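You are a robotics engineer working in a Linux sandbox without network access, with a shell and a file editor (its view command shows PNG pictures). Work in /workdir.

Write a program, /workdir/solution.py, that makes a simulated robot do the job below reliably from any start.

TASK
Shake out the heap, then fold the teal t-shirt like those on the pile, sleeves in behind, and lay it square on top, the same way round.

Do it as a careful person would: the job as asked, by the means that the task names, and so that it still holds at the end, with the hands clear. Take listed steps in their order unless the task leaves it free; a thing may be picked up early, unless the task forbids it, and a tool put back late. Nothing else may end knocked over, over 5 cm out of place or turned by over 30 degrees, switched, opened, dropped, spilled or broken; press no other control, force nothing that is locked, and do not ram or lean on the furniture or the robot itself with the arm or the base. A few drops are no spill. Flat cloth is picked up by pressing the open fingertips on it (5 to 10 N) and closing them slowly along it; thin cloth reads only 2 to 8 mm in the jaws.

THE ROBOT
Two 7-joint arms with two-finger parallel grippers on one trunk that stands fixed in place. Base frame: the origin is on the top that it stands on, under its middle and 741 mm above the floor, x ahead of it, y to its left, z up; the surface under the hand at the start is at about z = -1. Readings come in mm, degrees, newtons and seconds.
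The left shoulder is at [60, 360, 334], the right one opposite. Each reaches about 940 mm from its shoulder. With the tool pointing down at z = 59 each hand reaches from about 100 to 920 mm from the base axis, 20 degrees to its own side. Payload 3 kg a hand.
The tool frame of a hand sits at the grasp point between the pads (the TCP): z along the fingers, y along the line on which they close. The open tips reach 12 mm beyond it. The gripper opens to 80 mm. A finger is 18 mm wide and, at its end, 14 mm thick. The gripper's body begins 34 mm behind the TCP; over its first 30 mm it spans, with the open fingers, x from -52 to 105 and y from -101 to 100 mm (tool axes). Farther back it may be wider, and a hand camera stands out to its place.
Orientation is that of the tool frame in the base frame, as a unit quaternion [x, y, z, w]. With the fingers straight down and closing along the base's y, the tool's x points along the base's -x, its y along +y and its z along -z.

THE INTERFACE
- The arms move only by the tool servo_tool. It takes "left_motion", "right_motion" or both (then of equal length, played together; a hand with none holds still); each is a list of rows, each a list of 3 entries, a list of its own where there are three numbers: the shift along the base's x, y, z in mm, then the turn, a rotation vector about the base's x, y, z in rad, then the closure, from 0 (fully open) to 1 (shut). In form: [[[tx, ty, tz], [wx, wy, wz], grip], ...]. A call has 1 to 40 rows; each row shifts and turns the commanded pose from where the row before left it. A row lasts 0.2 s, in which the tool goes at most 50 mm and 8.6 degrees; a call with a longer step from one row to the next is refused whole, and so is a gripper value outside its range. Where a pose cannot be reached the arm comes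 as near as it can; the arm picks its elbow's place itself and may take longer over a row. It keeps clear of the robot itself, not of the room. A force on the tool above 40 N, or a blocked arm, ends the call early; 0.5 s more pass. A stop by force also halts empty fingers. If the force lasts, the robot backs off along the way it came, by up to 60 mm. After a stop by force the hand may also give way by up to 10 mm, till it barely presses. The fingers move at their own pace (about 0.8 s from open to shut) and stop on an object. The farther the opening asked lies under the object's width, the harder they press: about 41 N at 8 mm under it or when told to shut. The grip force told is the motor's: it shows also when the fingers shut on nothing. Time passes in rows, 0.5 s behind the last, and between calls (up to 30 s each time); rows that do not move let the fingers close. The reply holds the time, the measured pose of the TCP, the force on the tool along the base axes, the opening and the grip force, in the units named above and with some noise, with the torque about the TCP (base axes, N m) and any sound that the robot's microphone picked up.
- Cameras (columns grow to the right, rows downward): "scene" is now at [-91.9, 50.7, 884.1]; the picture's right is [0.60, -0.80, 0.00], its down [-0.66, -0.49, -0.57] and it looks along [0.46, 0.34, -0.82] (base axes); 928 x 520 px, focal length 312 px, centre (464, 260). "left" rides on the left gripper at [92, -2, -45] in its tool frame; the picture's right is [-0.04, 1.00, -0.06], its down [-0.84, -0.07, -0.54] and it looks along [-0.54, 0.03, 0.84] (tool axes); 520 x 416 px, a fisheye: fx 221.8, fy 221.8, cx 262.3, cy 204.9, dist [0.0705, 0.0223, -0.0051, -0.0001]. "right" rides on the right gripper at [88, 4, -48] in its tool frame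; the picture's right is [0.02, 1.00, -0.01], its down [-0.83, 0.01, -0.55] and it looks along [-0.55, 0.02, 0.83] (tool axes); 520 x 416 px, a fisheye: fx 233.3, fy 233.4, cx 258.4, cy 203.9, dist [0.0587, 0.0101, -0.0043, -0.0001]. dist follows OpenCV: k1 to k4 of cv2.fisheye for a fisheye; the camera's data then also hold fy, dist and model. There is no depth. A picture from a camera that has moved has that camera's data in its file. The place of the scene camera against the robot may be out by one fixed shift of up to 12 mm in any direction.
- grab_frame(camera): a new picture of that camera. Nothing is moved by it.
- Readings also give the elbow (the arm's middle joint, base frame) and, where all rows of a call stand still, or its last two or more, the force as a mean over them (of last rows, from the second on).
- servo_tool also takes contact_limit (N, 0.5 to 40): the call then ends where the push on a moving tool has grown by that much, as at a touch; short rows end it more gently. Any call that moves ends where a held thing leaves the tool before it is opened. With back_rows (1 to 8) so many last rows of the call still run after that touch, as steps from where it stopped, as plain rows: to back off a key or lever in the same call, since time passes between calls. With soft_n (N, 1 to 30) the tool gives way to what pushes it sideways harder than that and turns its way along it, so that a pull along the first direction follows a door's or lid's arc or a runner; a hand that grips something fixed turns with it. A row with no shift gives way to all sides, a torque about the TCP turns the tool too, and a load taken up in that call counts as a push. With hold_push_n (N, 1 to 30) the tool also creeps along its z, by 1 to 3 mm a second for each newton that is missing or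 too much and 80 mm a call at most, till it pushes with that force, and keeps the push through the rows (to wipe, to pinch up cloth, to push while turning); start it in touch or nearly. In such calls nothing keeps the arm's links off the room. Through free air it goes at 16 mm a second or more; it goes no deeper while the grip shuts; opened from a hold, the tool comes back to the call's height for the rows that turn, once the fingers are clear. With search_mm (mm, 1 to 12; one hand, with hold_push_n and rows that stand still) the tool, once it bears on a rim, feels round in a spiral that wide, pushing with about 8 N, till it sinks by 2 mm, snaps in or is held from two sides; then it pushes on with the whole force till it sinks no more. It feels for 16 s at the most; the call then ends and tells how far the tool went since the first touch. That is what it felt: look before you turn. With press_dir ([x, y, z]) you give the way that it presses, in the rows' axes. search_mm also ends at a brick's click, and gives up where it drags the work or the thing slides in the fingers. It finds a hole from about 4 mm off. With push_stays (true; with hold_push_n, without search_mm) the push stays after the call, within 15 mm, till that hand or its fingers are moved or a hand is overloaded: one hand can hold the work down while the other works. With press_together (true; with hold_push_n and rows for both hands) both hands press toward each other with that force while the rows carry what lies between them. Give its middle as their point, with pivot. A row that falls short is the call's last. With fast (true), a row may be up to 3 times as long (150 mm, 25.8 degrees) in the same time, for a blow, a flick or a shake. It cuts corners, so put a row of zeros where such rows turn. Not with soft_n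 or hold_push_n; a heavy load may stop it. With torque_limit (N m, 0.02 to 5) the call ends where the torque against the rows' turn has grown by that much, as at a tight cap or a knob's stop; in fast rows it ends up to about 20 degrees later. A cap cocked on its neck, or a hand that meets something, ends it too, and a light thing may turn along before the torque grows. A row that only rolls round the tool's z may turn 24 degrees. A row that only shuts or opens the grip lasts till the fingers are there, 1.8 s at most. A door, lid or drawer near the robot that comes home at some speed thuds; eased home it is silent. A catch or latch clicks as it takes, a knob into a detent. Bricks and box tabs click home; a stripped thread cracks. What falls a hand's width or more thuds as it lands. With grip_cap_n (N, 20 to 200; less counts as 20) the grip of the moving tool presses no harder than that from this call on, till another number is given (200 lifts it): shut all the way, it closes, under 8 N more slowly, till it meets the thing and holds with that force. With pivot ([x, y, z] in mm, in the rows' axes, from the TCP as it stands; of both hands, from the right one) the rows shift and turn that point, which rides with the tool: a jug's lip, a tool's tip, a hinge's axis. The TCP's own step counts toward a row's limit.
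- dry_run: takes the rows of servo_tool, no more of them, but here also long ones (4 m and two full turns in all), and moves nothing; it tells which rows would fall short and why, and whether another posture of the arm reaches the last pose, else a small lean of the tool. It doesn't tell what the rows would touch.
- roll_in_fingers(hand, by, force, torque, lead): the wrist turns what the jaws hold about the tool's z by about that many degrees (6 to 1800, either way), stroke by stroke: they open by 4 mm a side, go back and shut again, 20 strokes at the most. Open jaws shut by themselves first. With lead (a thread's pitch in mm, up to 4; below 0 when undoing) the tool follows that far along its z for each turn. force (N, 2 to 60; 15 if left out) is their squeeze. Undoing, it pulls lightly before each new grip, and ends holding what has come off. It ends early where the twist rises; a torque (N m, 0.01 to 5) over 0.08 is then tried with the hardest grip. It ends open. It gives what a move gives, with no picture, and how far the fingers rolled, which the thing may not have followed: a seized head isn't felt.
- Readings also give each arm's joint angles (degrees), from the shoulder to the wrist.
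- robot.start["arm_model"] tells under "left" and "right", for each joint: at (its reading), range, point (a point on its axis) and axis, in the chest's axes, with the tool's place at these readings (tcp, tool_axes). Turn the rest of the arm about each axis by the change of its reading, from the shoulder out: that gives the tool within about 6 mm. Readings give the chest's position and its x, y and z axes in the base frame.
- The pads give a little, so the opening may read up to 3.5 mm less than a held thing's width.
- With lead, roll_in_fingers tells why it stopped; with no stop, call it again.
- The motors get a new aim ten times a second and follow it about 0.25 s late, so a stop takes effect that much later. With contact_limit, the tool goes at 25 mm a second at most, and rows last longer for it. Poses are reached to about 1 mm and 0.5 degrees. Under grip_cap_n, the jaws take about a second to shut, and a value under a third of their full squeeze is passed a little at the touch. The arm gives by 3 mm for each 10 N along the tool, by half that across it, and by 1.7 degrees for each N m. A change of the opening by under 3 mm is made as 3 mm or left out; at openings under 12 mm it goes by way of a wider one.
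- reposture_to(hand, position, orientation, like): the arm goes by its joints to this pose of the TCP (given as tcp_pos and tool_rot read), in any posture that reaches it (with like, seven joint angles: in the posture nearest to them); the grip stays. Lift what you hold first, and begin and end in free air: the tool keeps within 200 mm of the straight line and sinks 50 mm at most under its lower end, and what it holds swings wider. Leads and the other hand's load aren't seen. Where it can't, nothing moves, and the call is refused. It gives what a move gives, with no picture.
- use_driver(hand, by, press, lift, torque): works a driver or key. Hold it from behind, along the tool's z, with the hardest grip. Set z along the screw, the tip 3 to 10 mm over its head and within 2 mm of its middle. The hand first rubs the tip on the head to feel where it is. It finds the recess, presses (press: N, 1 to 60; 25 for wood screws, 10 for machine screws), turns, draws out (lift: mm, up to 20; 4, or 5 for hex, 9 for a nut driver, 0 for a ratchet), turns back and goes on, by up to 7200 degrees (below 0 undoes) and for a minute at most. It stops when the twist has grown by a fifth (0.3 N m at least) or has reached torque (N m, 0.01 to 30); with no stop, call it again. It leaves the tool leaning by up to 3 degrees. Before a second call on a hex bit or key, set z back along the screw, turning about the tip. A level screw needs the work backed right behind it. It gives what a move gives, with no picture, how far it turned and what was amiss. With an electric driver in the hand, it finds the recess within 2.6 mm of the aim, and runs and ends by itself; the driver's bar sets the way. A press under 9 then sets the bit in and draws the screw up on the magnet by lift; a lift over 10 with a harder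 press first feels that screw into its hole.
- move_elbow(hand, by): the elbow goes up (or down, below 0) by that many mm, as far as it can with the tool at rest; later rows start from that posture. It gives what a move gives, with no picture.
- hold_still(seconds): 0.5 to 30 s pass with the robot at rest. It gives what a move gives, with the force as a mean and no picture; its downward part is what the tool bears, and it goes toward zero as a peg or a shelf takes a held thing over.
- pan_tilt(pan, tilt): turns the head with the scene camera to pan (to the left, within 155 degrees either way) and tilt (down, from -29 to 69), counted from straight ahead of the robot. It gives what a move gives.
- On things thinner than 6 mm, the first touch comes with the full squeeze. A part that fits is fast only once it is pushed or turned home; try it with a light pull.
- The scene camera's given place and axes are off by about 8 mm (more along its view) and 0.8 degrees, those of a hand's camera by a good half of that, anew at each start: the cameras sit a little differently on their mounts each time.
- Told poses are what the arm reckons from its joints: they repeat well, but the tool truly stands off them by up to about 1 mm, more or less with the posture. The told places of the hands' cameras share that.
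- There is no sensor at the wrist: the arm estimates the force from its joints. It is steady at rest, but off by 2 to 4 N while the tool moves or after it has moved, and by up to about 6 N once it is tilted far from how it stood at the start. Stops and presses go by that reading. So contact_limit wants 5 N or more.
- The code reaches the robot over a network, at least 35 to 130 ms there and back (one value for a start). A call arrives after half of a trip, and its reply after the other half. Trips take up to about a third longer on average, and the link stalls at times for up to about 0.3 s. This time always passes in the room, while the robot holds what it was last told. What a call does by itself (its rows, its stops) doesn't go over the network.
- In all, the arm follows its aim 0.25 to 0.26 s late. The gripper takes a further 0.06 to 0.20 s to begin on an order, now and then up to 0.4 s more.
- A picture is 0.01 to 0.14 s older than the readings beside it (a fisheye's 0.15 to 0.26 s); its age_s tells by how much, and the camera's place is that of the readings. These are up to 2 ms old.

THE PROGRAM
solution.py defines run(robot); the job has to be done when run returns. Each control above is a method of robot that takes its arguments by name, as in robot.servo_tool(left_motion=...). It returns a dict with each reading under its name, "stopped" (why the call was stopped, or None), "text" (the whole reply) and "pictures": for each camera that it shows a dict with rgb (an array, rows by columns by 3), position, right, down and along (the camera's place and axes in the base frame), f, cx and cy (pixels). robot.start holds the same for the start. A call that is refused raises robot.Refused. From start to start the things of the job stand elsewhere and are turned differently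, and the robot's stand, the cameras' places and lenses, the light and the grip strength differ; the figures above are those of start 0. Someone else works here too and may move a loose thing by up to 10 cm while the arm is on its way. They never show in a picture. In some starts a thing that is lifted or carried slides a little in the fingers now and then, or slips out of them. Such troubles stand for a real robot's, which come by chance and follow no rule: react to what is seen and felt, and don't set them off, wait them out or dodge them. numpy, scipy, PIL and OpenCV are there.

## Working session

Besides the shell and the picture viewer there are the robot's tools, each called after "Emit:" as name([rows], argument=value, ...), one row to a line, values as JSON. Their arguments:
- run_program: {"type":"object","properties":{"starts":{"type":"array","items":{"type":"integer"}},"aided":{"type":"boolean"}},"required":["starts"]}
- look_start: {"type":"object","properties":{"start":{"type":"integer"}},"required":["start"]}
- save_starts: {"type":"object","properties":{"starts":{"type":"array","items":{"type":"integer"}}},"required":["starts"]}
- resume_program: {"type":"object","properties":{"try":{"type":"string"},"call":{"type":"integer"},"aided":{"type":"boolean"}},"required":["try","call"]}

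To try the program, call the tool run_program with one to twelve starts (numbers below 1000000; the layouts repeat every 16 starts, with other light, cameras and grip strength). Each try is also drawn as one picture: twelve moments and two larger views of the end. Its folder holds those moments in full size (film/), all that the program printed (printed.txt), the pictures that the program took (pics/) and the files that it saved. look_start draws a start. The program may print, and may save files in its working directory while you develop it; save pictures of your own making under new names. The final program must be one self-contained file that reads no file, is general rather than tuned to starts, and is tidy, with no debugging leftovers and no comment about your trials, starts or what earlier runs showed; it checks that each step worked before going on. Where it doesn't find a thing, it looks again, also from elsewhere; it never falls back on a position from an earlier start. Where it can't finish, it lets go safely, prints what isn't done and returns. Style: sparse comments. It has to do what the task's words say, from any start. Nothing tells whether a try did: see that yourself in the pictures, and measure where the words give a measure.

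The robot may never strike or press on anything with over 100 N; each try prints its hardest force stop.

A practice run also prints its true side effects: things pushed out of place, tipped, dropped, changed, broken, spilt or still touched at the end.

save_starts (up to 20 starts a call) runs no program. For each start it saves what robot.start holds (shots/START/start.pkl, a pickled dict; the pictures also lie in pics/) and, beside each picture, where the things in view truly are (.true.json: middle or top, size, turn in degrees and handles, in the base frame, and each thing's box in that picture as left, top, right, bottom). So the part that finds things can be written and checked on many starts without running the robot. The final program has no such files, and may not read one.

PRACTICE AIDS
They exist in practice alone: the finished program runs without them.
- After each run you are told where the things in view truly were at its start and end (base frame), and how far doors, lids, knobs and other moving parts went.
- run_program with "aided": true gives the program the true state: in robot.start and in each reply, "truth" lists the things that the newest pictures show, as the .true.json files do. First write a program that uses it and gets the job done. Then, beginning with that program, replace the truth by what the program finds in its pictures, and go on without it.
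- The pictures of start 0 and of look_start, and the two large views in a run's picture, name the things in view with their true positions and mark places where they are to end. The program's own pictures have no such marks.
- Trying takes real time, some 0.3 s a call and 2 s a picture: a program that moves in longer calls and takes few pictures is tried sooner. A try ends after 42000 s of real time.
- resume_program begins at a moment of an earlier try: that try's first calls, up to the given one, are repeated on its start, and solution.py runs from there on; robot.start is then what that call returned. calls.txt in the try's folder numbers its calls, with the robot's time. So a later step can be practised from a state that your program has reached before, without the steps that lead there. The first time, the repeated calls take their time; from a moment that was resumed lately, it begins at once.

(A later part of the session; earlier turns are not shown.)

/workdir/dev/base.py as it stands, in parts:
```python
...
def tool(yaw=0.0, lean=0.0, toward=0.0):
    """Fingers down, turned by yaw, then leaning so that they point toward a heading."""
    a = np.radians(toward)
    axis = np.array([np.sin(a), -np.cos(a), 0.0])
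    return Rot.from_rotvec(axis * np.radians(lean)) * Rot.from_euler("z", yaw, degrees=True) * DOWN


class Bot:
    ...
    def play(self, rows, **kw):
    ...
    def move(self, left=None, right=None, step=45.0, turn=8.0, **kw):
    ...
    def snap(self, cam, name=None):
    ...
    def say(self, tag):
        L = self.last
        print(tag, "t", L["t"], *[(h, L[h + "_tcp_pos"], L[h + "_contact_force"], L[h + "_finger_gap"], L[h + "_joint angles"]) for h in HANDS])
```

Emit:
run_program(starts=[0], aided=true)

```text
start 0: the program ran to its end; ended at 14 s after 12 calls; force stops 0; side effects: none; picture: runs/003_start0/film.png
truly, at the start (base frame, mm): teal t-shirt middle [365.0, 460.0, 31.0], its own corners (two of the hem, then the upper outer ends) [[289.0, 437.0, 0.0], [357.0, 462.0, 0.0], [436.0, 376.0, 0.0], [294.0, 522.0, 0.0]], the middle of its top edge [451.0, 458.0, 4.0], 21% lying open; centre cap middle [239.0, 645.0, 18.0], turned 101.0 degrees; clock movement middle [296.0, 733.0, 31.0], turned -79.0 degrees; hour hand middle [192.0, 622.0, 16.0], turned -169.0 degrees; hour marker middle [158.0, 558.0, 15.0], turned 101.0 degrees; dial nut middle [227.0, 704.0, 16.0], turned 101.0 degrees; quarter marker middle [150.0, 598.0, 15.0], turned 101.0 degrees; clock parts board middle [214.0, 671.0, 8.0], turned -79.0 degrees; yellow towel middle [488.0, -278.0, 23.0], its own corners [[384.0, -259.0, 21.0], [464.0, -347.0, 0.0], [582.0, -244.0, 0.0], [415.0, -225.0, 0.0]], 19% lying open; hour marker middle [143.0, 637.0, 15.0], turned 101.0 degrees; hour marker middle [117.0, 550.0, 15.0], turned 101.0 degrees
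truly, at the end (base frame, mm): teal t-shirt middle [365.0, 460.0, 31.0], its own corners (two of the hem, then the upper outer ends) [[289.0, 437.0, 0.0], [357.0, 462.0, 0.0], [436.0, 376.0, 0.0], [294.0, 522.0, 0.0]], the middle of its top edge [451.0, 458.0, 4.0], 21% lying open; folded teal t-shirt middle [-76.0, 629.0, 28.0]; yellow towel middle [488.0, -278.0, 23.0], its own corners [[384.0, -259.0, 21.0], [464.0, -347.0, 0.0], [582.0, -244.0, 0.0], [415.0, -225.0, 0.0]], 19% lying open; quarter marker middle [86.0, 708.0, 15.0], turned 101.0 degrees; hour marker middle [94.0, 668.0, 15.0], turned 101.0 degrees; hour marker middle [101.0, 629.0, 15.0], turned 101.0 degrees; quarter marker middle [128.0, 715.0, 15.0], turned 101.0 degrees; hour marker middle [135.0, 676.0, 15.0], turned 101.0 degrees; quarter marker middle [109.0, 590.0, 15.0], turned 101.0 degrees; hour marker middle [143.0, 637.0, 15.0], turned 101.0 degrees; quarter marker middle [150.0, 598.0, 15.0], turned 101.0 degrees; minute hand middle [171.0, 733.0, 16.0], turned -169.0 degrees; hour marker middle [117.0, 550.0, 15.0], turned 101.0 degrees; hour marker middle [158.0, 558.0, 15.0], turned 101.0 degrees; hour hand middle [192.0, 622.0, 16.0], turned -169.0 degrees; clock parts board middle [214.0, 671.0, 8.0], turned -79.0 degrees
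': [[-208.0, 642.0, 29.0], [-149.0, 515.0, 28.0], [44.0, 582.0, 34.0], [-35.0, 750.0, 36.0]], 'top_z': 39.0}
   truth 3 {'name': 'folded teal t-shirt', 'centre': [-73.0, 637.0, 9.0], 'corners': [[-204.0, 656.0, 12.0], [-151.0, 527.0, 11.0], [44.0, 584.0, 15.0], [-27.0, 755.0, 16.0]], 'top_z': 19.0}
pile t 9.5 ('left', [-39.5, 650.1, 149.9], [-0.2, 0.0, -0.6], 79.9, [-66.3, -5.9, -39.3, 152.7, -12.6, 61.7, -5.7]) ('right', [400.0, -300.0, 299.9], [1.7, 0.9, -1.0], 79.9, [22.2, -35.4, -12.0, 156.7, -8.1, 58.4, 16.7])
   truth 4 {'name': 'teal t-shirt', 'centre': [365.0, 460.0, 31.0], 'corners': [[255.0, 487.0, 2.0], [438.0, 357.0, 7.0], [471.0, 441.0, 0.0], [273.0, 540.0, 2.0]], 'top_z': 110.0, 'own_corners': [[289.0, 437.0, 0.0], [357.0, 462.0, 0.0], [436.0, 376.0, 0.0], [294.0, 522.0, 0.0]], 'lies_open': 0.21, 'neck': [451.0, 458.0, 4.0]}
   truth 4 {'name': 'folded teal t-shirt', 'centre': [-76.0, 629.0, 28.0], 'corners': [[-208.0, 642.0, 29.0], [-149.0, 515.0, 28.0], [44.0, 582.0, 34.0], [-35.0, 750.0, 36.0]], 'top_z': 39.0}
   truth 4 {'name': 'folded teal t-shirt', 'centre': [-73.0, 637.0, 9.0], 'corners': [[-204.0, 656.0, 12.0], [-151.0, 527.0, 11.0], [44.0, 584.0, 15.0], [-27.0, 755.0, 16.0]], 'top_z': 19.0}
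t: 13.4
left_tcp_pos: [-40.5, 699.9, 299.6]
left_tool_rot: [0.71, -0.705, 0.0, -0.001]
left_contact_force: [0.5, -1.1, -1.6]
left_moment: [0.08, -0.08, -0.13]
left_finger_gap: 79.9
left_grip_force: 0.2
left_joint angles: [-73.5, -38.2, -31.9, 154.6, -21.9, 60.8, 1.8]
left_elbow: [-21.9, 238.1, 626.0]
right_tcp_pos: [400.1, -299.9, 300.0]
right_tool_rot: [0.0, 1.0, 0.0, 0.0]
right_contact_force: [1.2, -0.4, -1.7]
right_moment: [0.0, 0.19, -0.08]
right_finger_gap: 79.9
right_grip_force: 0.1
right_joint angles: [22.2, -35.4, -11.9, 156.6, -8.1, 58.4, 16.7]
right_elbow: [-42.1, -419.9, 638.2]
chest position: [0.1, -0.0, 334.0]
chest axes: [[1.0, 0.0, 0.0], [0.0, 1.0, 0.0], [0.0, 0.0, 1.0]]
head pan, tilt: [0.0, 62.1] []
   truth 5 {'name': 'teal t-shirt', 'centre': [365.0, 460.0, 31.0], 'corners': [[255.0, 487.0, 2.0], [438.0, 357.0, 7.0], [471.0, 441.0, 0.0], [273.0, 540.0, 2.0]], 'top_z': 110.0, 'own_corners': [[289.0, 437.0, 0.0], [357.0, 462.0, 0.0], [436.0, 376.0, 0.0], [294.0, 522.0, 0.0]], 'lies_open': 0.21, 'neck': [451.0, 458.0, 4.0]}
   truth 5 {'name': 'folded teal t-shirt', 'centre': [-76.0, 629.0, 28.0], 'corners': [[-208.0, 642.0, 29.0], [-149.0, 515.0, 28.0], [44.0, 582.0, 34.0], [-35.0, 750.0, 36.0]], 'top_z': 39.0}
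10.95207166671753
```

```bash
cd /workdir; ls -R runs/003_start0; head -c 3500 runs/003_start0/printed.txt; cat runs/003_start0/calls.txt
```

```text
runs/003_start0:
calls.txt
film
film.png
pics
printed.txt
snap_01_left.pkl
snap_02_left.pkl
snap_03_left.pkl
snap_04_left.pkl
snap_05_scene.pkl
solution.py

runs/003_start0/film:
00_0s.png
01_0s.png
02_6s.png
03_6s.png
04_6s.png
05_12s.png
06_12s.png
07_13s.png
08_13s.png
09_13s.png
10_14s.png
11_14s.png

runs/003_start0/pics:
000_left.json
000_left.png
000_right.json
000_right.png
000_scene.json
000_scene.png
002_left.json
002_left.png
004_left.json
004_left.png
008_left.json
008_left.png
010_left.json
010_left.png
014_scene.json
014_scene.png
/workdir/runs/003_start0 ['Refused', 'start']
t: 2.5
left_tcp_pos: [399.2, 459.8, 249.8]
left_tool_rot: [-0.001, 0.985, 0.001, -0.172]
left_contact_force: [1.6, -1.0, -0.4]
left_moment: [0.13, 0.02, -0.06]
left_finger_gap: 79.9
left_grip_force: 0.0
left_joint angles: [-19.9, -16.0, 5.8, 146.4, -3.7, 68.7, -12.5]
left_elbow: [55.0, 349.0, 660.0]
right_tcp_pos: [400.4, -300.1, 300.2]
right_tool_rot: [0.0, 1.0, 0.001, 0.001]
right_contact_force: [1.5, 0.3, -0.5]
right_moment: [-0.15, 0.24, 0.01]
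right_finger_gap: 79.9
right_grip_force: 0.0
right_joint angles: [22.2, -35.4, -12.1, 156.6, -8.0, 58.3, 16.6]
right_elbow: [-42.1, -419.9, 638.2]
left joints allow a turn about the tool's z of: [200.0, -190.0]
right joints allow a turn about the tool's z of: [160.0, -270.0]
chest position: [0.1, -0.0, 334.0]
chest axes: [[1.0, -0.0002, 0.0], [0.0002, 1.0, 0.0], [0.0, 0.0, 1.0]]
head pan, tilt: [36.6, 55.1] dict_keys(['stopped', 'text', 't', 'left_tcp_pos', 'left_tool_rot', 'left_contact_force', 'left_moment', 'left_finger_gap', 'left_grip_force', 'left_joint angles', 'left_elbow', 'right_tcp_pos', 'right_tool_rot', 'right_contact_force', 'right_moment', 'right_finger_gap', 'right_grip_force', 'right_joint angles', 'right_elbow', "left joints allow a turn about the tool's z of", "right joints allow a turn about the tool's z of", 'chest position', 'chest axes', 'head pan, tilt', 'truth', 'pictures']) [] 1.5279536247253418
   truth 1 {'name': 'teal t-shirt', 'centre': [365.0, 460.0, 31.0], 'corners': [[255.0, 487.0, 2.0], [438.0, 357.0, 7.0], [471.0, 441.0, 0.0], [273.0, 540.0, 2.0]], 'top_z': 110.0, 'own_corners': [[289.0, 437.0, 0.0], [357.0, 462.0, 0.0], [436.0, 376.0, 0.0], [294.0, 522.0, 0.0]], 'lies_open': 0.21, 'neck': [451.0, 458.0, 4.0]}
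   truth 2 {'name': 'teal t-shirt', 'centre': [365.0, 460.0, 31.0], 'corners': [[255.0, 487.0, 2.0], [438.0, 357.0, 7.0], [471.0, 441.0, 0.0], [273.0, 540.0, 2.0]], 'top_z': 110.0, 'own_corners': [[289.0, 437.0, 0.0], [357.0, 462.0, 0.0], [436.0, 376.0, 0.0], [294.0, 522.0, 0.0]], 'lies_open': 0.21, 'neck': [451.0, 458.0, 4.0]}
pile t 8.4 ('left', [-39.9, 699.9, 219.9], [2.5, -1.0, 0.9], 79.9, [-65.3, -7.4, -37.6, 141.0, -10.4, 75.1, -6.1]) ('right', [400.1, -299.6, 300.0], [1.4, 0.4, -1.1], 79.9, [22.2, -35.4, -11.9, 156.6, -8.1, 58.4, 16.7])
   truth 3 {'name': 'teal t-shirt', 'centre': [365.0, 460.0, 31.0], 'corners': [[255.0, 487.0, 2.0], [438.0, 357.0, 7.0], [471.0, 441.0, 0.0], [273.0, 540.0, 2.0]], 'top_z': 110.0, 'own_corners': [[289.0, 437.0, 0.0], [357.0, 462.0, 0.0], [436.0, 376.0, 0.0], [294.0, 522.0, 0.0]], 'lies_open': 0.21, 'neck': [451.0, 458.0, 4.0]}
   truth 3 {'name': 'folded teal t-shirt', 'centre': [-76.0, 629.0, 28.0], 'corners': [[-208.0, 642.0, 29.0], [-149.0, 515.0, 28.0], [44.0, 582.0, 34.0], [-35.0, 750.0, 36.0]], 'top_z': 39.0}
   truth 3 {'name': 'folded teal t-shirt', 'centre': [-73.0, 637.0, 9.0], 'corners': [[-204.0, 656.0, 12.0], [-151.0, 527.0, 11.0], [44.0, 584.0, 15.0], [-27.0, 755.0, 16.0]], 'top_z': 19.0}
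pile t 9.5 ('left', [-39.5, 650.1, 149.9], [-0.2, 0.0, -0.6], 79.9, [-66.3, -5.9, -39.3, 152.7, -12.6, 61.7, -5.7]) ('right', [400.0, -300.0, 299.9], [1.7, 0.9, -1.0], 79.9, [22.2, -35.4, -12.0, 156.7, -8.1, 58.4, 16.7])
   truth 4 {'name': 'teal t-shirt', 'centre': [365.0, 460.0, 31.0], 'corners': [[255.0, 487.0, 2.0], [438.0, 357.0, 7.0], [471.0, 441.0, 0.0], [273.0, 540.0, 2.0]], 'top_z': 110.0, 'own_corners': [[289.0, 437.0, 0.0], [357.0, 462.0, 0.0], [436.0, 376.0,1 2.5 s servo_tool
2 2.6 s grab_frame
3 3.7 s servo_tool
4 3.8 s grab_frame
5 6.0 s servo_tool
6 8.4 s servo_tool
7 8.5 s grab_frame
8 9.5 s servo_tool
9 9.6 s grab_frame
10 11.8 s servo_tool
11 13.4 s pan_tilt
12 13.5 s grab_frame
```

View /workdir/runs/003_start0/film.png

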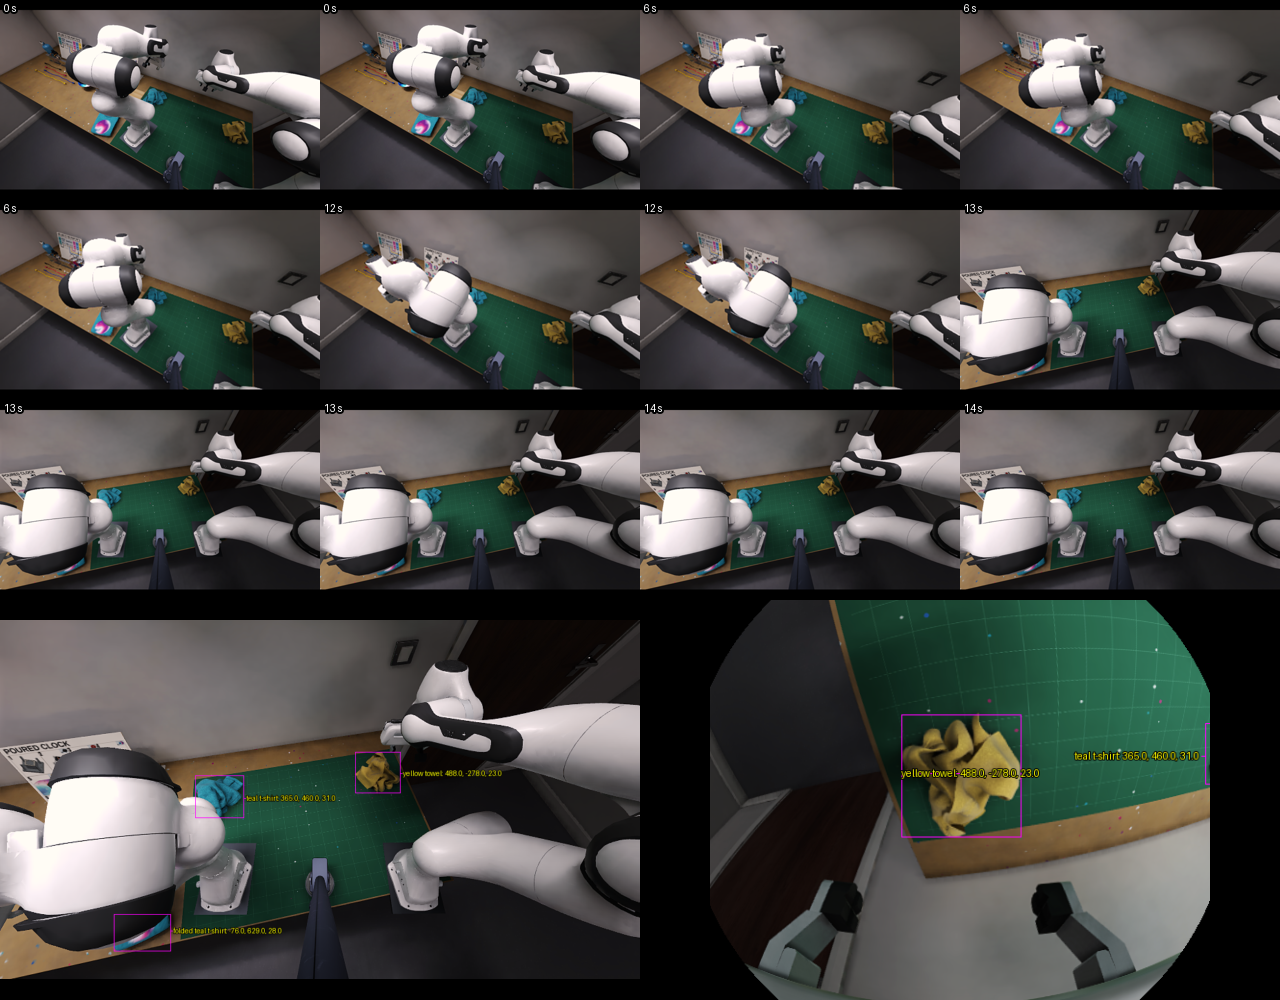

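```bash
cd /workdir; cat > dev/mont.py <<'EOF'
import sys,glob
from PIL import Image, ImageDraw
def mont(files,out='/tmp/a.png',cols=2,w=900):
    ims=[Image.open(f).convert('RGB') for f in files]
    ims=[i.resize((w,int(i.height*w/i.width)),Image.LANCZOS) for i in ims]
    rows=[ims[i:i+cols] for i in range(0,len(ims),cols)]
    H=sum(max(i.height for i in r) for r in rows)
    W=Image.new('RGB',(w*cols,H)); y=0;k=0
    for r in rows:
        for j,i in enumerate(r):
            W.paste(i,(j*w,y)); ImageDraw.Draw(W).text((j*w+3,y+3),files[k].split('/')[-1],fill=(255,255,0));k+=1
        y+=max(i.height for i in r)
    W.save(out)
if __name__=='__main__':
    mont(sys.argv[3:],cols=int(sys.argv[1]),w=int(sys.argv[2]))
EOF
python3 dev/mont.py 2 800 runs/003_start0/pics/{002,004,008,010}_left.png
```

```text
(no output)
```

View /tmp/a.png

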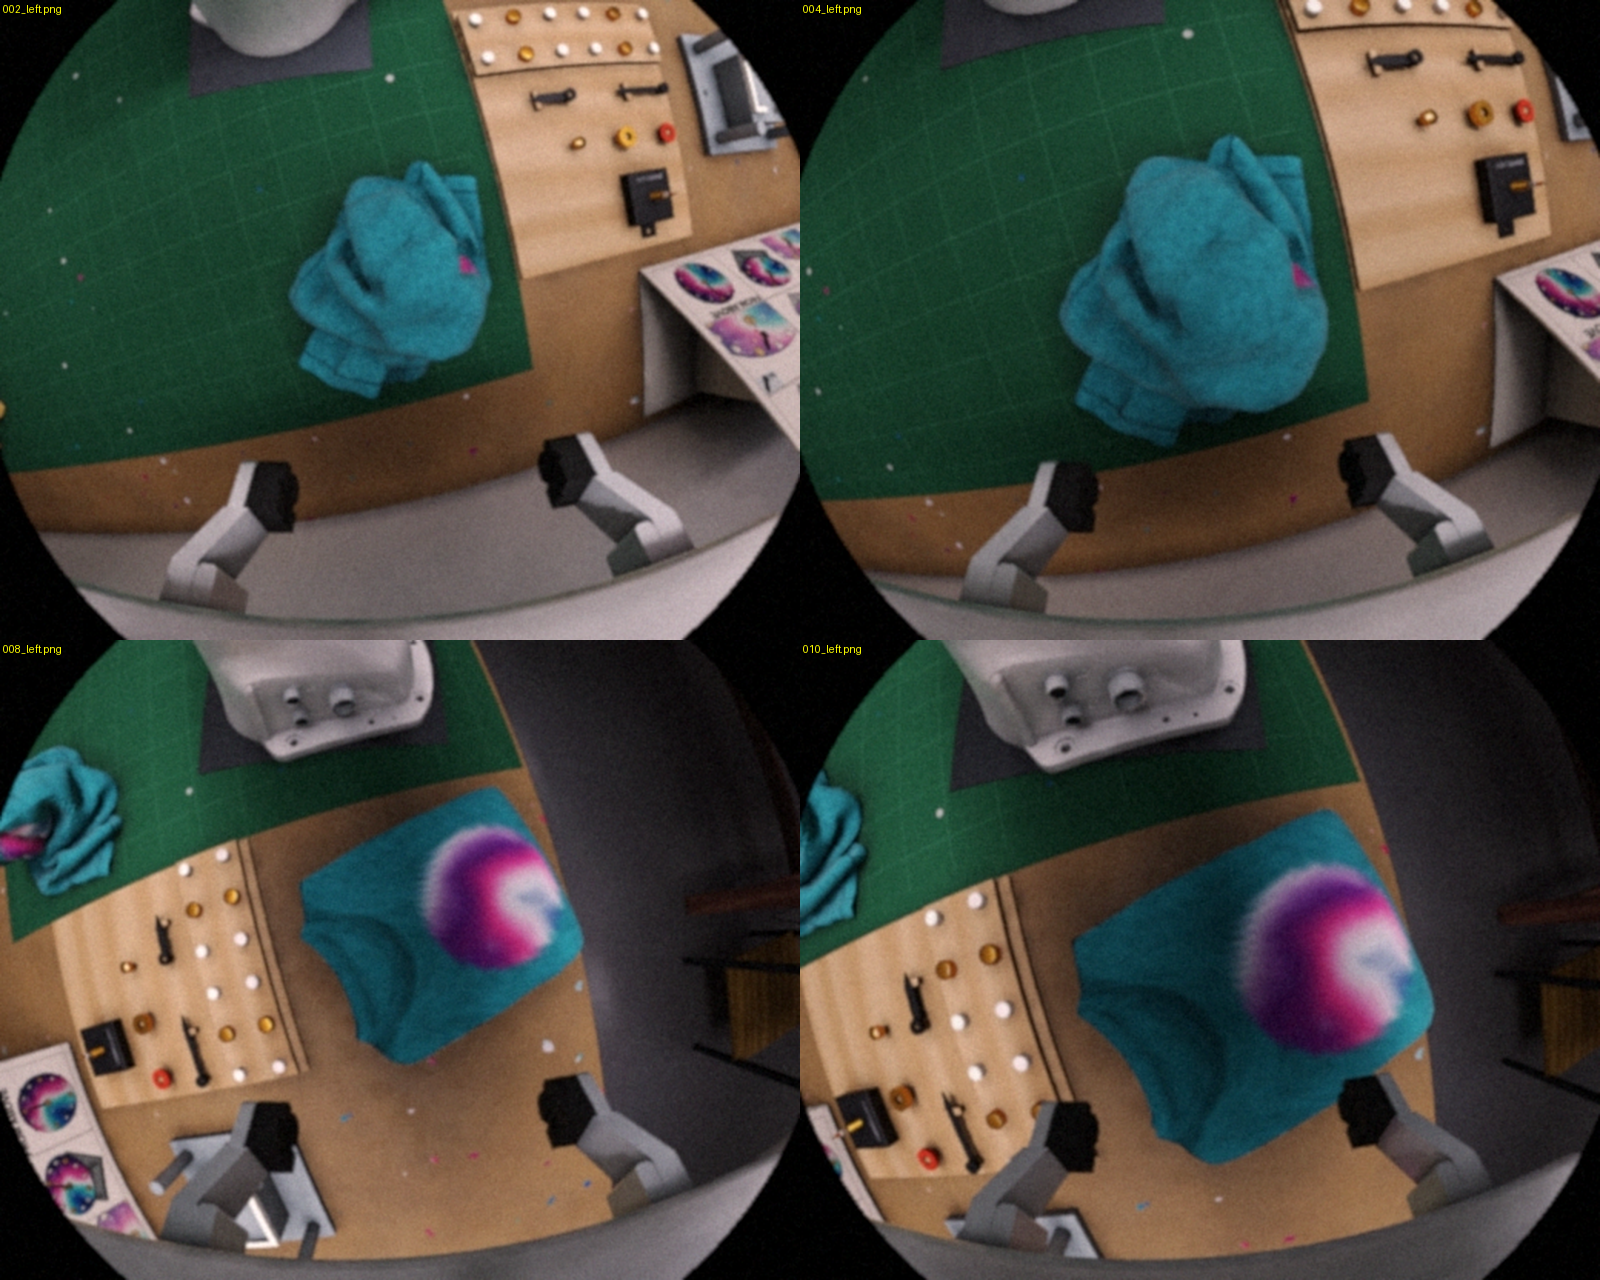

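```bash
cd /workdir; cat > dev/vis.py <<'EOF'
import numpy as np, cv2, json, pickle
def load(path):
    d=json.load(open(path.replace('.png','.json')))
    d={k:(np.array(v) if isinstance(v,list) else v) for k,v in d.items()}
    d['rgb']=cv2.imread(path)[:,:,::-1].copy()
    return d
def project(pic,P):
    d=np.asarray(P,float)-pic['position']
    x,y,z=d@pic['right'],d@pic['down'],d@pic['along']
    if pic.get('model')=='fisheye':
        r=np.hypot(x,y)+1e-9; t=np.arctan2(r,z); k=pic['dist']
        td=t*(1+k[0]*t**2+k[1]*t**4+k[2]*t**6+k[3]*t**8)
        td=np.where(t<1.3,td,50)
        return np.stack([pic['cx']+pic['f']*td*x/r,pic['cy']+pic['fy']*td*y/r],-1)
    z=np.maximum(z,1e-3)
    return np.stack([pic['cx']+pic['f']*x/z,pic['cy']+pic['f']*y/z],-1)
def top(pic,x0,x1,y0,y1,z=0,s=1.0,grid=50,marks=()):
    xs=np.arange(x1,x0,-s); ys=np.arange(y1,y0,-s)
    X,Y=np.meshgrid(xs,ys,indexing='ij')
    uv=project(pic,np.stack([X,Y,np.full_like(X,z,dtype=float)],-1)).astype(np.float32)
    im=cv2.remap(pic['rgb'],uv[...,0],uv[...,1],cv2.INTER_CUBIC)
    if grid:
        for x in range(int(np.ceil(x0/grid))*grid,int(x1),grid):
            r=int((x1-x)/s); cv2.putText(im,str(x),(0,r),0,0.4,(255,255,0),1)
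            for y in range(int(np.ceil(y0/grid))*grid,int(y1),grid):
                cv2.drawMarker(im,(int((y1-y)/s),r),(255,255,0),cv2.MARKER_CROSS,4,1)
        for y in range(int(np.ceil(y0/grid))*grid,int(y1),grid):
            cv2.putText(im,str(y),(int((y1-y)/s)-10,12),0,0.4,(255,255,0),1)
    for m in marks:
        cv2.circle(im,(int((y1-m[1])/s),int((x1-m[0])/s)),4,(255,0,0),1)
    return im
def save(im,p='/tmp/a.png'): cv2.imwrite(p,np.ascontiguousarray(im[:,:,::-1]))
EOF
python3 -c "
import sys; sys.path.insert(0,'dev')
from vis import *
p=load('runs/003_start0/pics/002_left.png')
q=load('runs/003_start0/pics/014_scene.png')
m=[[289.0, 437.0, 0.0], [357.0, 462.0, 0.0], [436.0, 376.0, 0.0], [294.0, 522.0, 0.0],[451,458]]
save(np.hstack([top(p,200,550,300,620,s=0.5,marks=m),top(q,-250,800,-550,800,s=1.5,grid=100)]))
"
```

```text
(no output)
```

View /tmp/a.png

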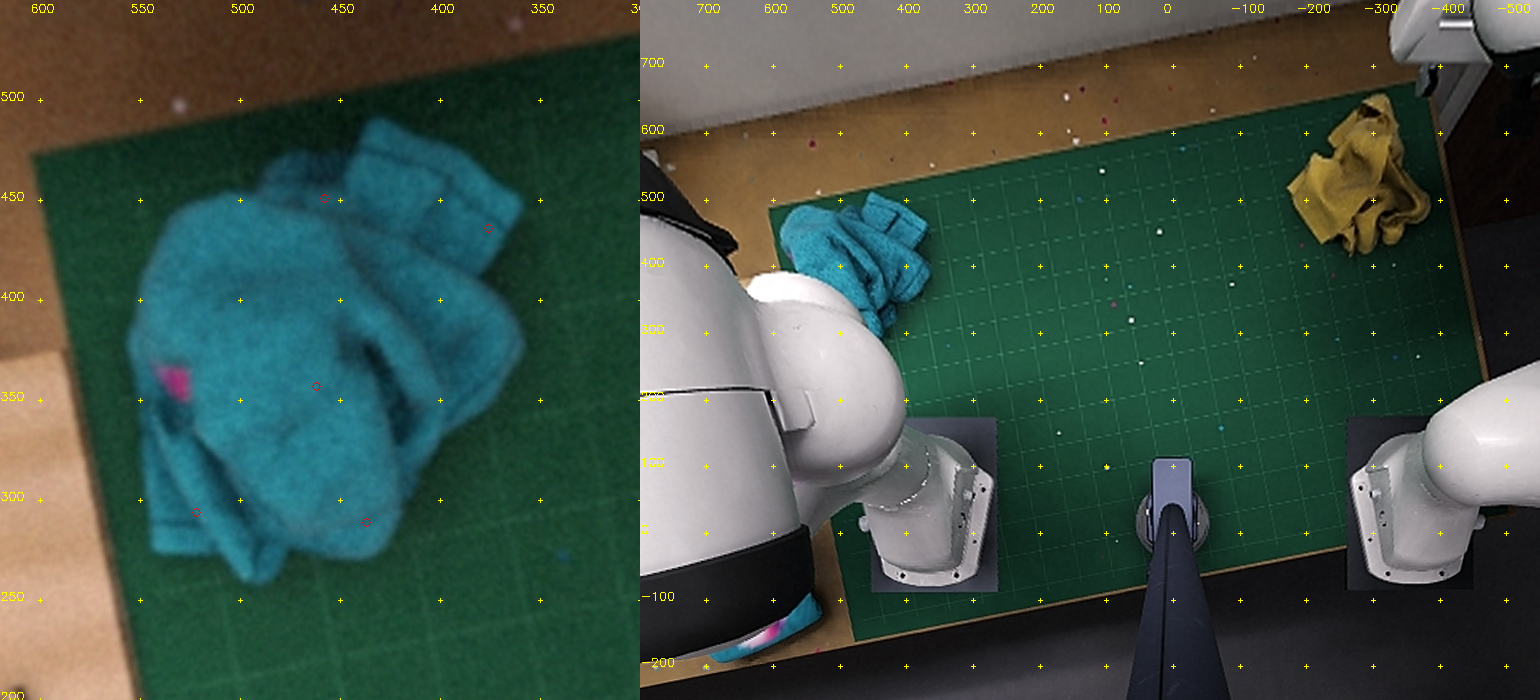

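```bash
cd /workdir; cat >> dev/base.py <<'EOF'

    def pinch(self, h, xy, z0, r, width=45, push=7.0, above=60, n=8):
        g0 = 1 - width / 80
        self.move(**{h: ([xy[0], xy[1], z0 + above], r, g0)})
        self.move(**{h: ([xy[0], xy[1], z0 + 24], r, g0)}, step=25)
        rows = [[[0, 0, 0], [0, 0, 0], g0]] * 6 + [[[0, 0, 0], [0, 0, 0], float(g)] for g in np.linspace(g0, 1, n + 1)[1:]]
        self.play({h: rows}, hold_push_n=push, press_dir=[0, 0, -1])
        self.say("pinch " + h)
EOF
cat > dev/e2.py <<'EOF'

def run(robot):
    import time, os
    b = Bot(robot)
    t0 = time.time()
    robot.pan_tilt(pan=15, tilt=55)
    b.move(left=([290, 530, 200], tool(0), .5))
    b.pinch("left", [290, 525], 0, tool(0, 10, 0), above=130)
    b.snap("left")
    print(time.time() - t0)
    b.move(right=([455, 300, 200], tool(62, 20, 62), .5))
    b.pinch("right", [447, 385], 0, tool(62, 20, 62), above=130)
    print(b.last["text"])
    b.snap("right")
    b.snap("scene")
    print(time.time() - t0)
    b.move(left=([320, 500, 200],), right=([440, 300, 200],), step=30)
    b.say("lift")
    b.snap("scene")
    b.move(left=([400, 400, 450], tool(0)), right=([400, 0, 450], tool(0)), step=30)
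    b.say("spread")
    b.snap("scene")
    b.snap("left")
    b.snap("right")
    print(time.time() - t0)
EOF
cat dev/base.py dev/e2.py > solution.py
```

```text
(no output)
```

Emit:
run_program(starts=[0], aided=true)

```text
start 0: the program ran to its end; ended at 22 s after 18 calls; force stops 0; side effects: class tee is still touched; picture: runs/004_start0/film.png
truly, at the start (base frame, mm): teal t-shirt middle [365.0, 460.0, 31.0], its own corners (two of the hem, then the upper outer ends) [[289.0, 437.0, 0.0], [357.0, 462.0, 0.0], [436.0, 376.0, 0.0], [294.0, 522.0, 0.0]], the middle of its top edge [451.0, 458.0, 4.0], 21% lying open; centre cap middle [239.0, 645.0, 18.0], turned 101.0 degrees; clock movement middle [296.0, 733.0, 31.0], turned -79.0 degrees; hour hand middle [192.0, 622.0, 16.0], turned -169.0 degrees; hour marker middle [158.0, 558.0, 15.0], turned 101.0 degrees; dial nut middle [227.0, 704.0, 16.0], turned 101.0 degrees; quarter marker middle [150.0, 598.0, 15.0], turned 101.0 degrees; clock parts board middle [214.0, 671.0, 8.0], turned -79.0 degrees; yellow towel middle [488.0, -278.0, 23.0], its own corners [[384.0, -259.0, 21.0], [464.0, -347.0, 0.0], [582.0, -244.0, 0.0], [415.0, -225.0, 0.0]], 19% lying open; hour marker middle [143.0, 637.0, 15.0], turned 101.0 degrees; hour marker middle [117.0, 550.0, 15.0], turned 101.0 degrees
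truly, at the end (base frame, mm): teal t-shirt middle [410.0, 7.0, 179.0], its own corners (two of the hem, then the upper outer ends) [[393.0, 67.0, 1.0], [446.0, -8.0, 122.0], [387.0, -1.0, 437.0], [477.0, -20.0, 0.0]], the middle of its top edge [352.0, 18.0, 191.0], 10% lying open
0.0001, 1.0]]
head pan, tilt: [15.1, 55.1]
   truth 2 {'name': 'teal t-shirt', 'centre': [367.0, 459.0, 26.0], 'corners': [[255.0, 487.0, 2.0], [439.0, 364.0, 6.0], [476.0, 438.0, 19.0], [273.0, 541.0, 2.0]], 'top_z': 96.0, 'own_corners': [[289.0, 438.0, 0.0], [358.0, 461.0, 0.0], [444.0, 380.0, 0.0], [294.0, 522.0, 0.0]], 'lies_open': 0.2, 'neck': [452.0, 458.0, 4.0]}
   truth 3 {'name': 'teal t-shirt', 'centre': [367.0, 459.0, 26.0], 'corners': [[255.0, 487.0, 2.0], [439.0, 364.0, 6.0], [476.0, 438.0, 19.0], [273.0, 541.0, 2.0]], 'top_z': 96.0, 'own_corners': [[289.0, 438.0, 0.0], [358.0, 461.0, 0.0], [444.0, 380.0, 0.0], [294.0, 522.0, 0.0]], 'lies_open': 0.2, 'neck': [452.0, 458.0, 4.0]}
41.44102478027344
lift t 18.3 ('left', [319.4, 499.3, 199.9], [1.2, -1.1, 0.1], 0.0, [13.9, -52.0, -55.6, 171.6, -51.4, 53.1, 6.1]) ('right', [440.3, 298.0, 194.1], [-0.1, 2.8, -2.3], 2.5, [46.6, 38.3, 15.5, 91.5, -14.9, 32.1, 6.8])
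   truth 4 {'name': 'teal t-shirt', 'centre': [376.0, 415.0, 45.0], 'corners': [[255.0, 487.0, 3.0], [439.0, 276.0, 171.0], [494.0, 368.0, 1.0], [356.0, 548.0, 2.0]], 'top_z': 197.0, 'own_corners': [[289.0, 437.0, 0.0], [366.0, 436.0, 1.0], [437.0, 292.0, 178.0], [294.0, 522.0, 0.0]], 'lies_open': 0.25, 'neck': [462.0, 415.0, 8.0]}
spread t 21.8 ('left', [400.5, 399.3, 450.4], [0.4, 0.0, -1.5], 0.0, [34.0, -46.8, -28.5, 136.9, -20.5, 86.2, 14.9]) ('right', [399.3, -0.9, 450.2], [0.0, 1.5, 0.6], 2.5, [36.8, -12.4, 8.8, 114.7, 1.9, 77.7, 45.0])
   truth 5 {'name': 'teal t-shirt', 'centre': [407.0, -3.0, 180.0], 'corners': [[333.0, 19.0, 233.0], [381.0, -65.0, 108.0], [496.0, -22.0, 1.0], [393.0, 67.0, 1.0]], 'top_z': 455.0, 'own_corners': [[393.0, 67.0, 1.0], [442.0, -20.0, 121.0], [386.0, -1.0, 437.0], [477.0, -20.0, 0.0]], 'lies_open': 0.11, 'neck': [351.0, -9.0, 191.0]}
   truth 6 {'name': 'teal t-shirt', 'centre': [408.0, 4.0, 179.0], 'corners': [[337.0, 34.0, 233.0], [396.0, -55.0, 82.0], [496.0, -22.0, 1.0], [402.0, 71.0, 56.0]], 'top_z': 455.0, 'own_corners': [[393.0, 67.0, 1.0], [445.0, -10.0, 121.0], [387.0, -1.0, 437.0], [477.0, -20.0, 0.0]], 'lies_open': 0.1, 'neck': [354.0, 7.0, 191.0]}
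   truth 7 {'name': 'teal t-shirt', 'centre': [410.0, 7.0, 179.0], 'corners': [[335.0, 40.0, 235.0], [413.0, -51.0, 53.0], [496.0, -22.0, 1.0], [416.0, 76.0, 46.0]], 'top_z': 455.0, 'own_corners': [[393.0, 67.0, 1.0], [447.0, -3.0, 122.0], [387.0, -1.0, 437.0], [477.0, -20.0, 0.0]], 'lies_open': 0.1, 'neck': [353.0, 16.0, 191.0]}
83.47803711891174
```

```bash
cd /workdir; grep -v truth runs/004_start0/printed.txt | head -40; cat runs/004_start0/calls.txt; ls runs/004_start0/pics; python3 dev/mont.py 3 640 $(ls runs/004_start0/pics/*.png | grep -v 000_)
```

```text
pinch left t 6.4 ('left', [290.4, 527.8, 168.1], [2.1, -2.5, 0.1], 45.0, [7.7, -49.3, -63.0, 173.7, -58.5, 48.4, 0.7]) ('right', [530.0, 79.7, 280.9], [-0.6, 0.0, -1.4], 79.9, [39.7, 19.0, 3.8, 100.6, -1.5, 60.4, 44.1])
4.15391731262207
pinch right t 15.7 ('left', [290.3, 527.8, 168.2], [1.6, -2.0, -0.5], 45.0, [7.7, -49.3, -62.9, 173.7, -58.5, 48.4, 0.7]) ('right', [446.6, 386.6, 15.6], [-1.7, 1.0, 6.0], 2.5, [56.4, 75.9, 11.6, 49.9, -16.5, 35.3, 7.5])
t: 15.7
left_tcp_pos: [290.3, 527.8, 168.2]
left_tool_rot: [-0.001, 0.999, 0.0, 0.035]
left_contact_force: [1.6, -2.0, -0.5]
left_mean force: [1.57, -1.99, -0.51]
left_moment: [0.12, 0.06, 0.05]
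left_finger_gap: 45.0
left_grip_force: 0.1
left_joint angles: [7.7, -49.3, -62.9, 173.7, -58.5, 48.4, 0.7]
left_elbow: [-143.0, 461.1, 569.1]
right_tcp_pos: [446.6, 386.6, 15.6]
right_tool_rot: [-0.505, 0.845, 0.09, 0.148]
right_contact_force: [-1.7, 1.0, 6.0]
right_mean force: [-1.51, 0.35, 5.38]
right_moment: [0.01, 0.01, 0.19]
right_finger_gap: 2.5
right_grip_force: 41.2
right_joint angles: [56.4, 75.9, 11.6, 49.9, -16.5, 35.3, 7.5]
right_elbow: [226.9, -79.1, 332.9]
right joints allow a turn about the tool's z of: [130.0, -230.0]
chest position: [0.1, -0.0, 334.0]
chest axes: [[1.0, 0.0, 0.0001], [0.0, 1.0, 0.0001], [-0.0001, -0.0001, 1.0]]
head pan, tilt: [15.1, 55.1]
41.44102478027344
lift t 18.3 ('left', [319.4, 499.3, 199.9], [1.2, -1.1, 0.1], 0.0, [13.9, -52.0, -55.6, 171.6, -51.4, 53.1, 6.1]) ('right', [440.3, 298.0, 194.1], [-0.1, 2.8, -2.3], 2.5, [46.6, 38.3, 15.5, 91.5, -14.9, 32.1, 6.8])
spread t 21.8 ('left', [400.5, 399.3, 450.4], [0.4, 0.0, -1.5], 0.0, [34.0, -46.8, -28.5, 136.9, -20.5, 86.2, 14.9]) ('right', [399.3, -0.9, 450.2], [0.0, 1.5, 0.6], 2.5, [36.8, -12.4, 8.8, 114.7, 1.9, 77.7, 45.0])
83.47803711891174
1 1.4 s pan_tilt
2 3.3 s servo_tool
3 4.7 s servo_tool
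4 5.6 s servo_tool
5 6.4 s servo_tool
6 6.5 s grab_frame
7 8.9 s servo_tool
8 10.5 s servo_tool
9 12.1 s servo_tool
10 15.7 s servo_tool
11 15.8 s grab_frame
12 16.0 s grab_frame
13 18.3 s servo_tool
14 18.4 s grab_frame
15 21.8 s servo_tool
16 22.0 s grab_frame
17 22.1 s grab_frame
18 22.2 s grab_frame
000_left.json
000_left.png
000_right.json
000_right.png
000_scene.json
000_scene.png
007_left.json
007_left.png
013_right.json
013_right.png
014_scene.json
014_scene.png
016_scene.json
016_scene.png
018_scene.json
018_scene.png
019_left.json
019_left.png
020_right.json
020_right.png
```

View /tmp/a.png

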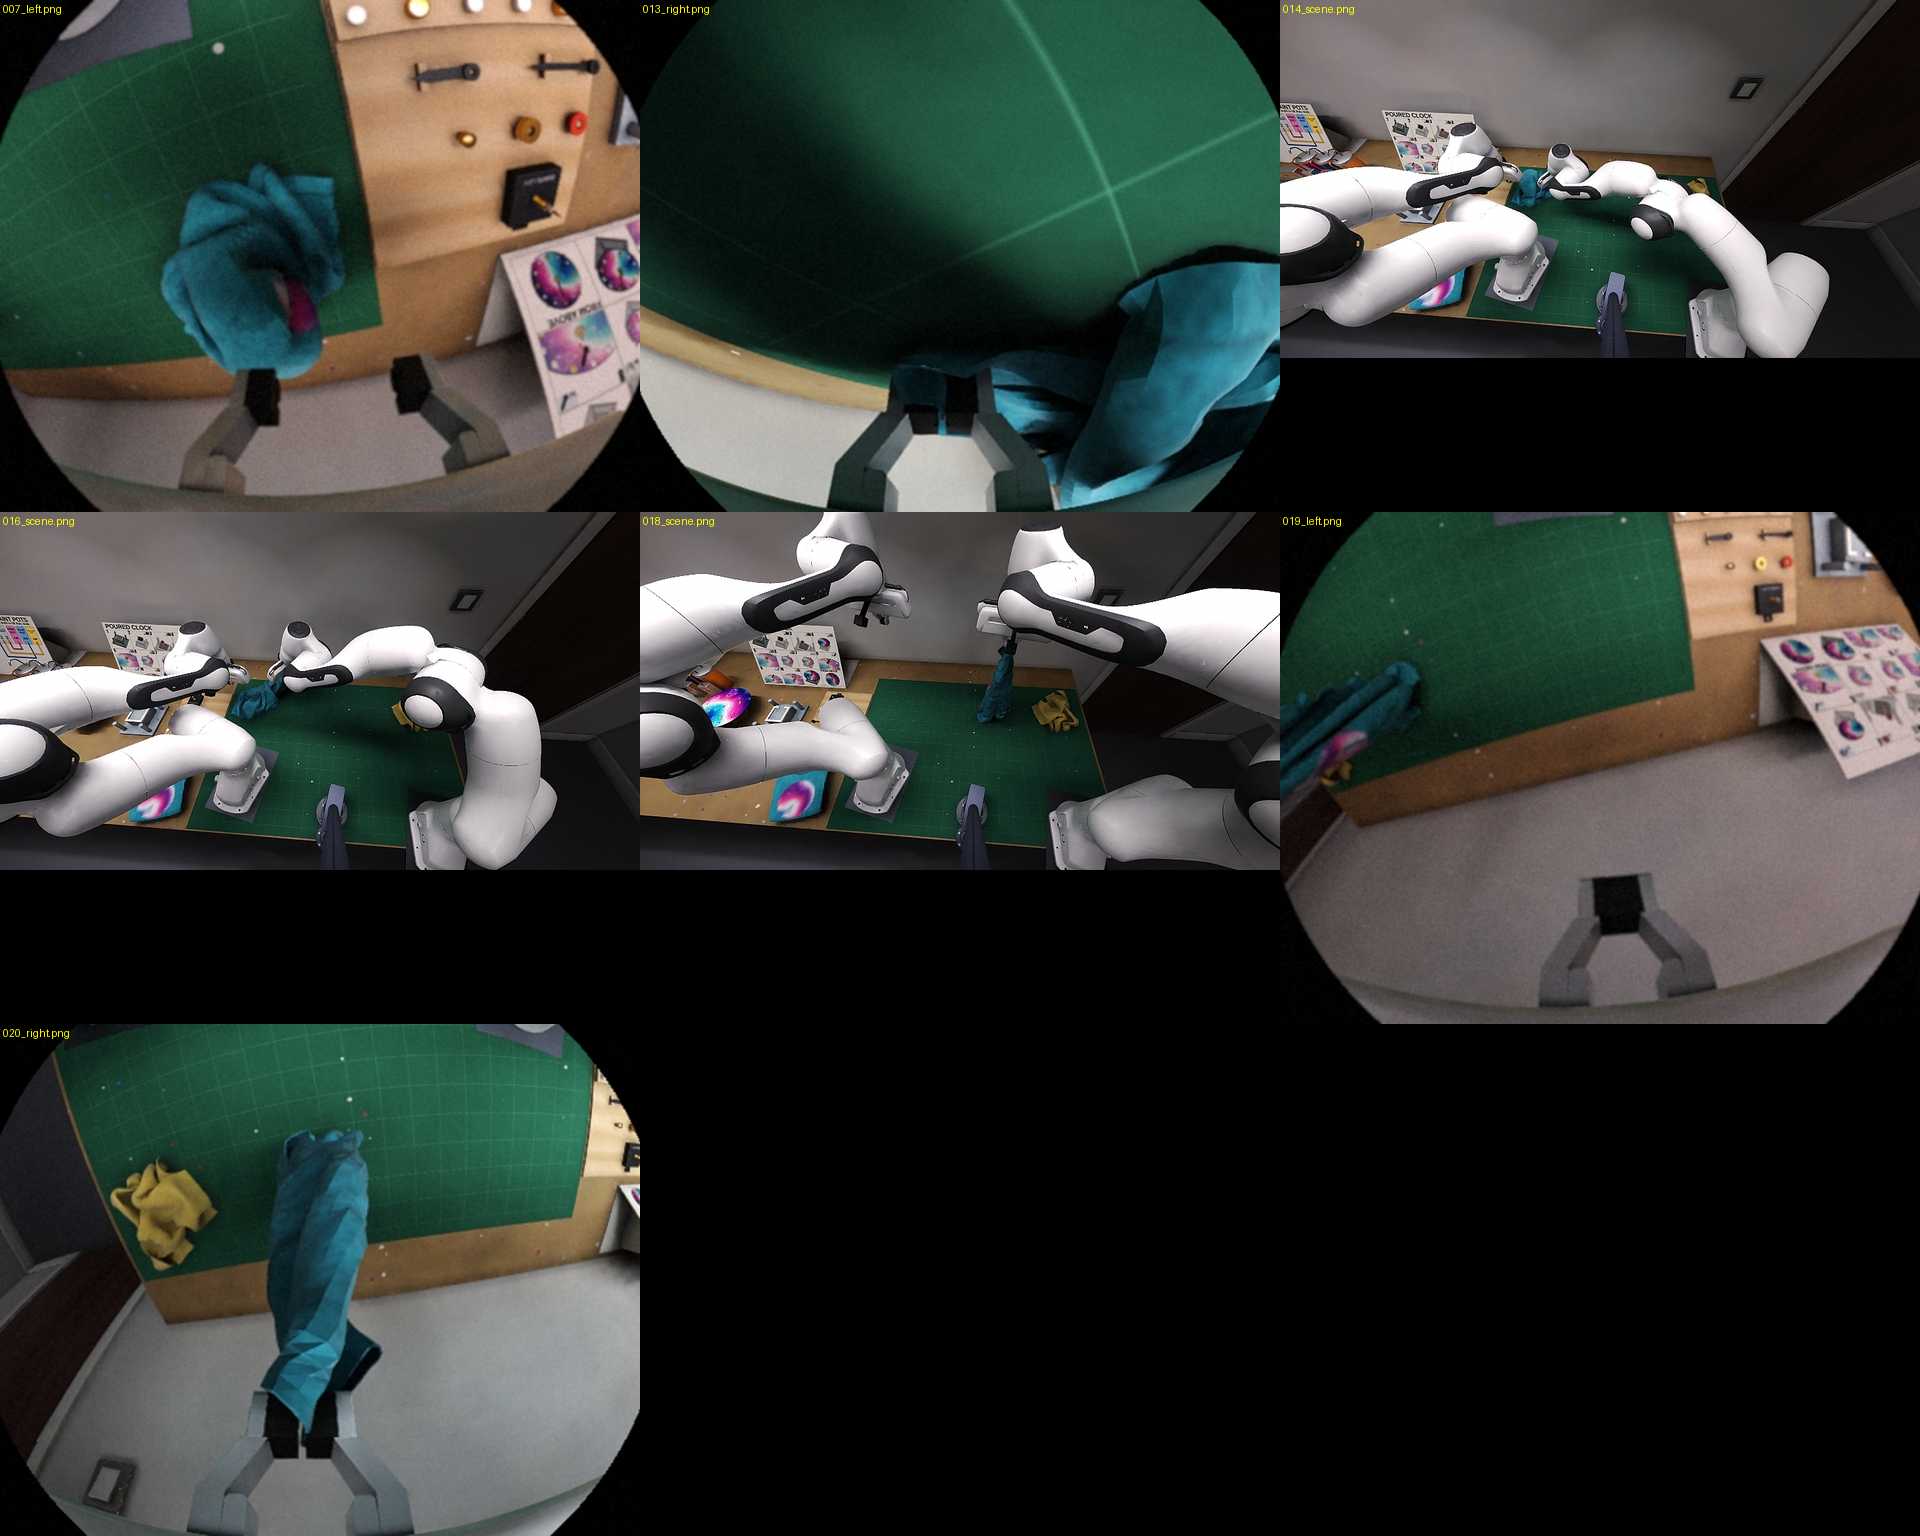

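```bash
cd /workdir; cat >> dev/base.py <<'EOF'

    def truth(self, cam="scene"):
        rep = self.r.grab_frame(camera=cam)
        for t in rep.get("truth") or []:
            if t["name"] == "teal t-shirt":
                print("   truth", rep.get("t"), {k: t[k] for k in t if k in ("own_corners", "neck", "lies_open", "top_z", "corners")})
                return t
EOF
cat > dev/e3.py <<'EOF'

def run(robot):
    import time, os
    b = Bot(robot)
    t0 = time.time()
    b.move(left=([350, 620, 300], tool(0), .4), right=([420, 250, 650], tool(0)))
    b.truth()
    b.move(right=([420, 250, 560], tool(0)))
    b.move(right=([420, -100, 150], tool(0)))
    t = b.truth()
    p = t["own_corners"][3]
    b.move(left=([p[0], p[1], 250], tool(0)))
    b.truth("left")
    b.pinch("left", p, 0, tool(0))
    print(time.time() - t0)
    b.move(left=([400, 330, 520], tool(0)), right=([400, -100, 520], tool(0)))
    b.say("spread")
    b.truth()
    for k in range(4):
        b.move(left=([400, 340 + 10 * k, 520], tool(0)), right=([400, -110 - 10 * k, 520], tool(0)))
        b.say("spread")
        b.truth()
    print(time.time() - t0)
EOF
cat dev/base.py dev/e3.py > solution.py
```

```text
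(no output)
```

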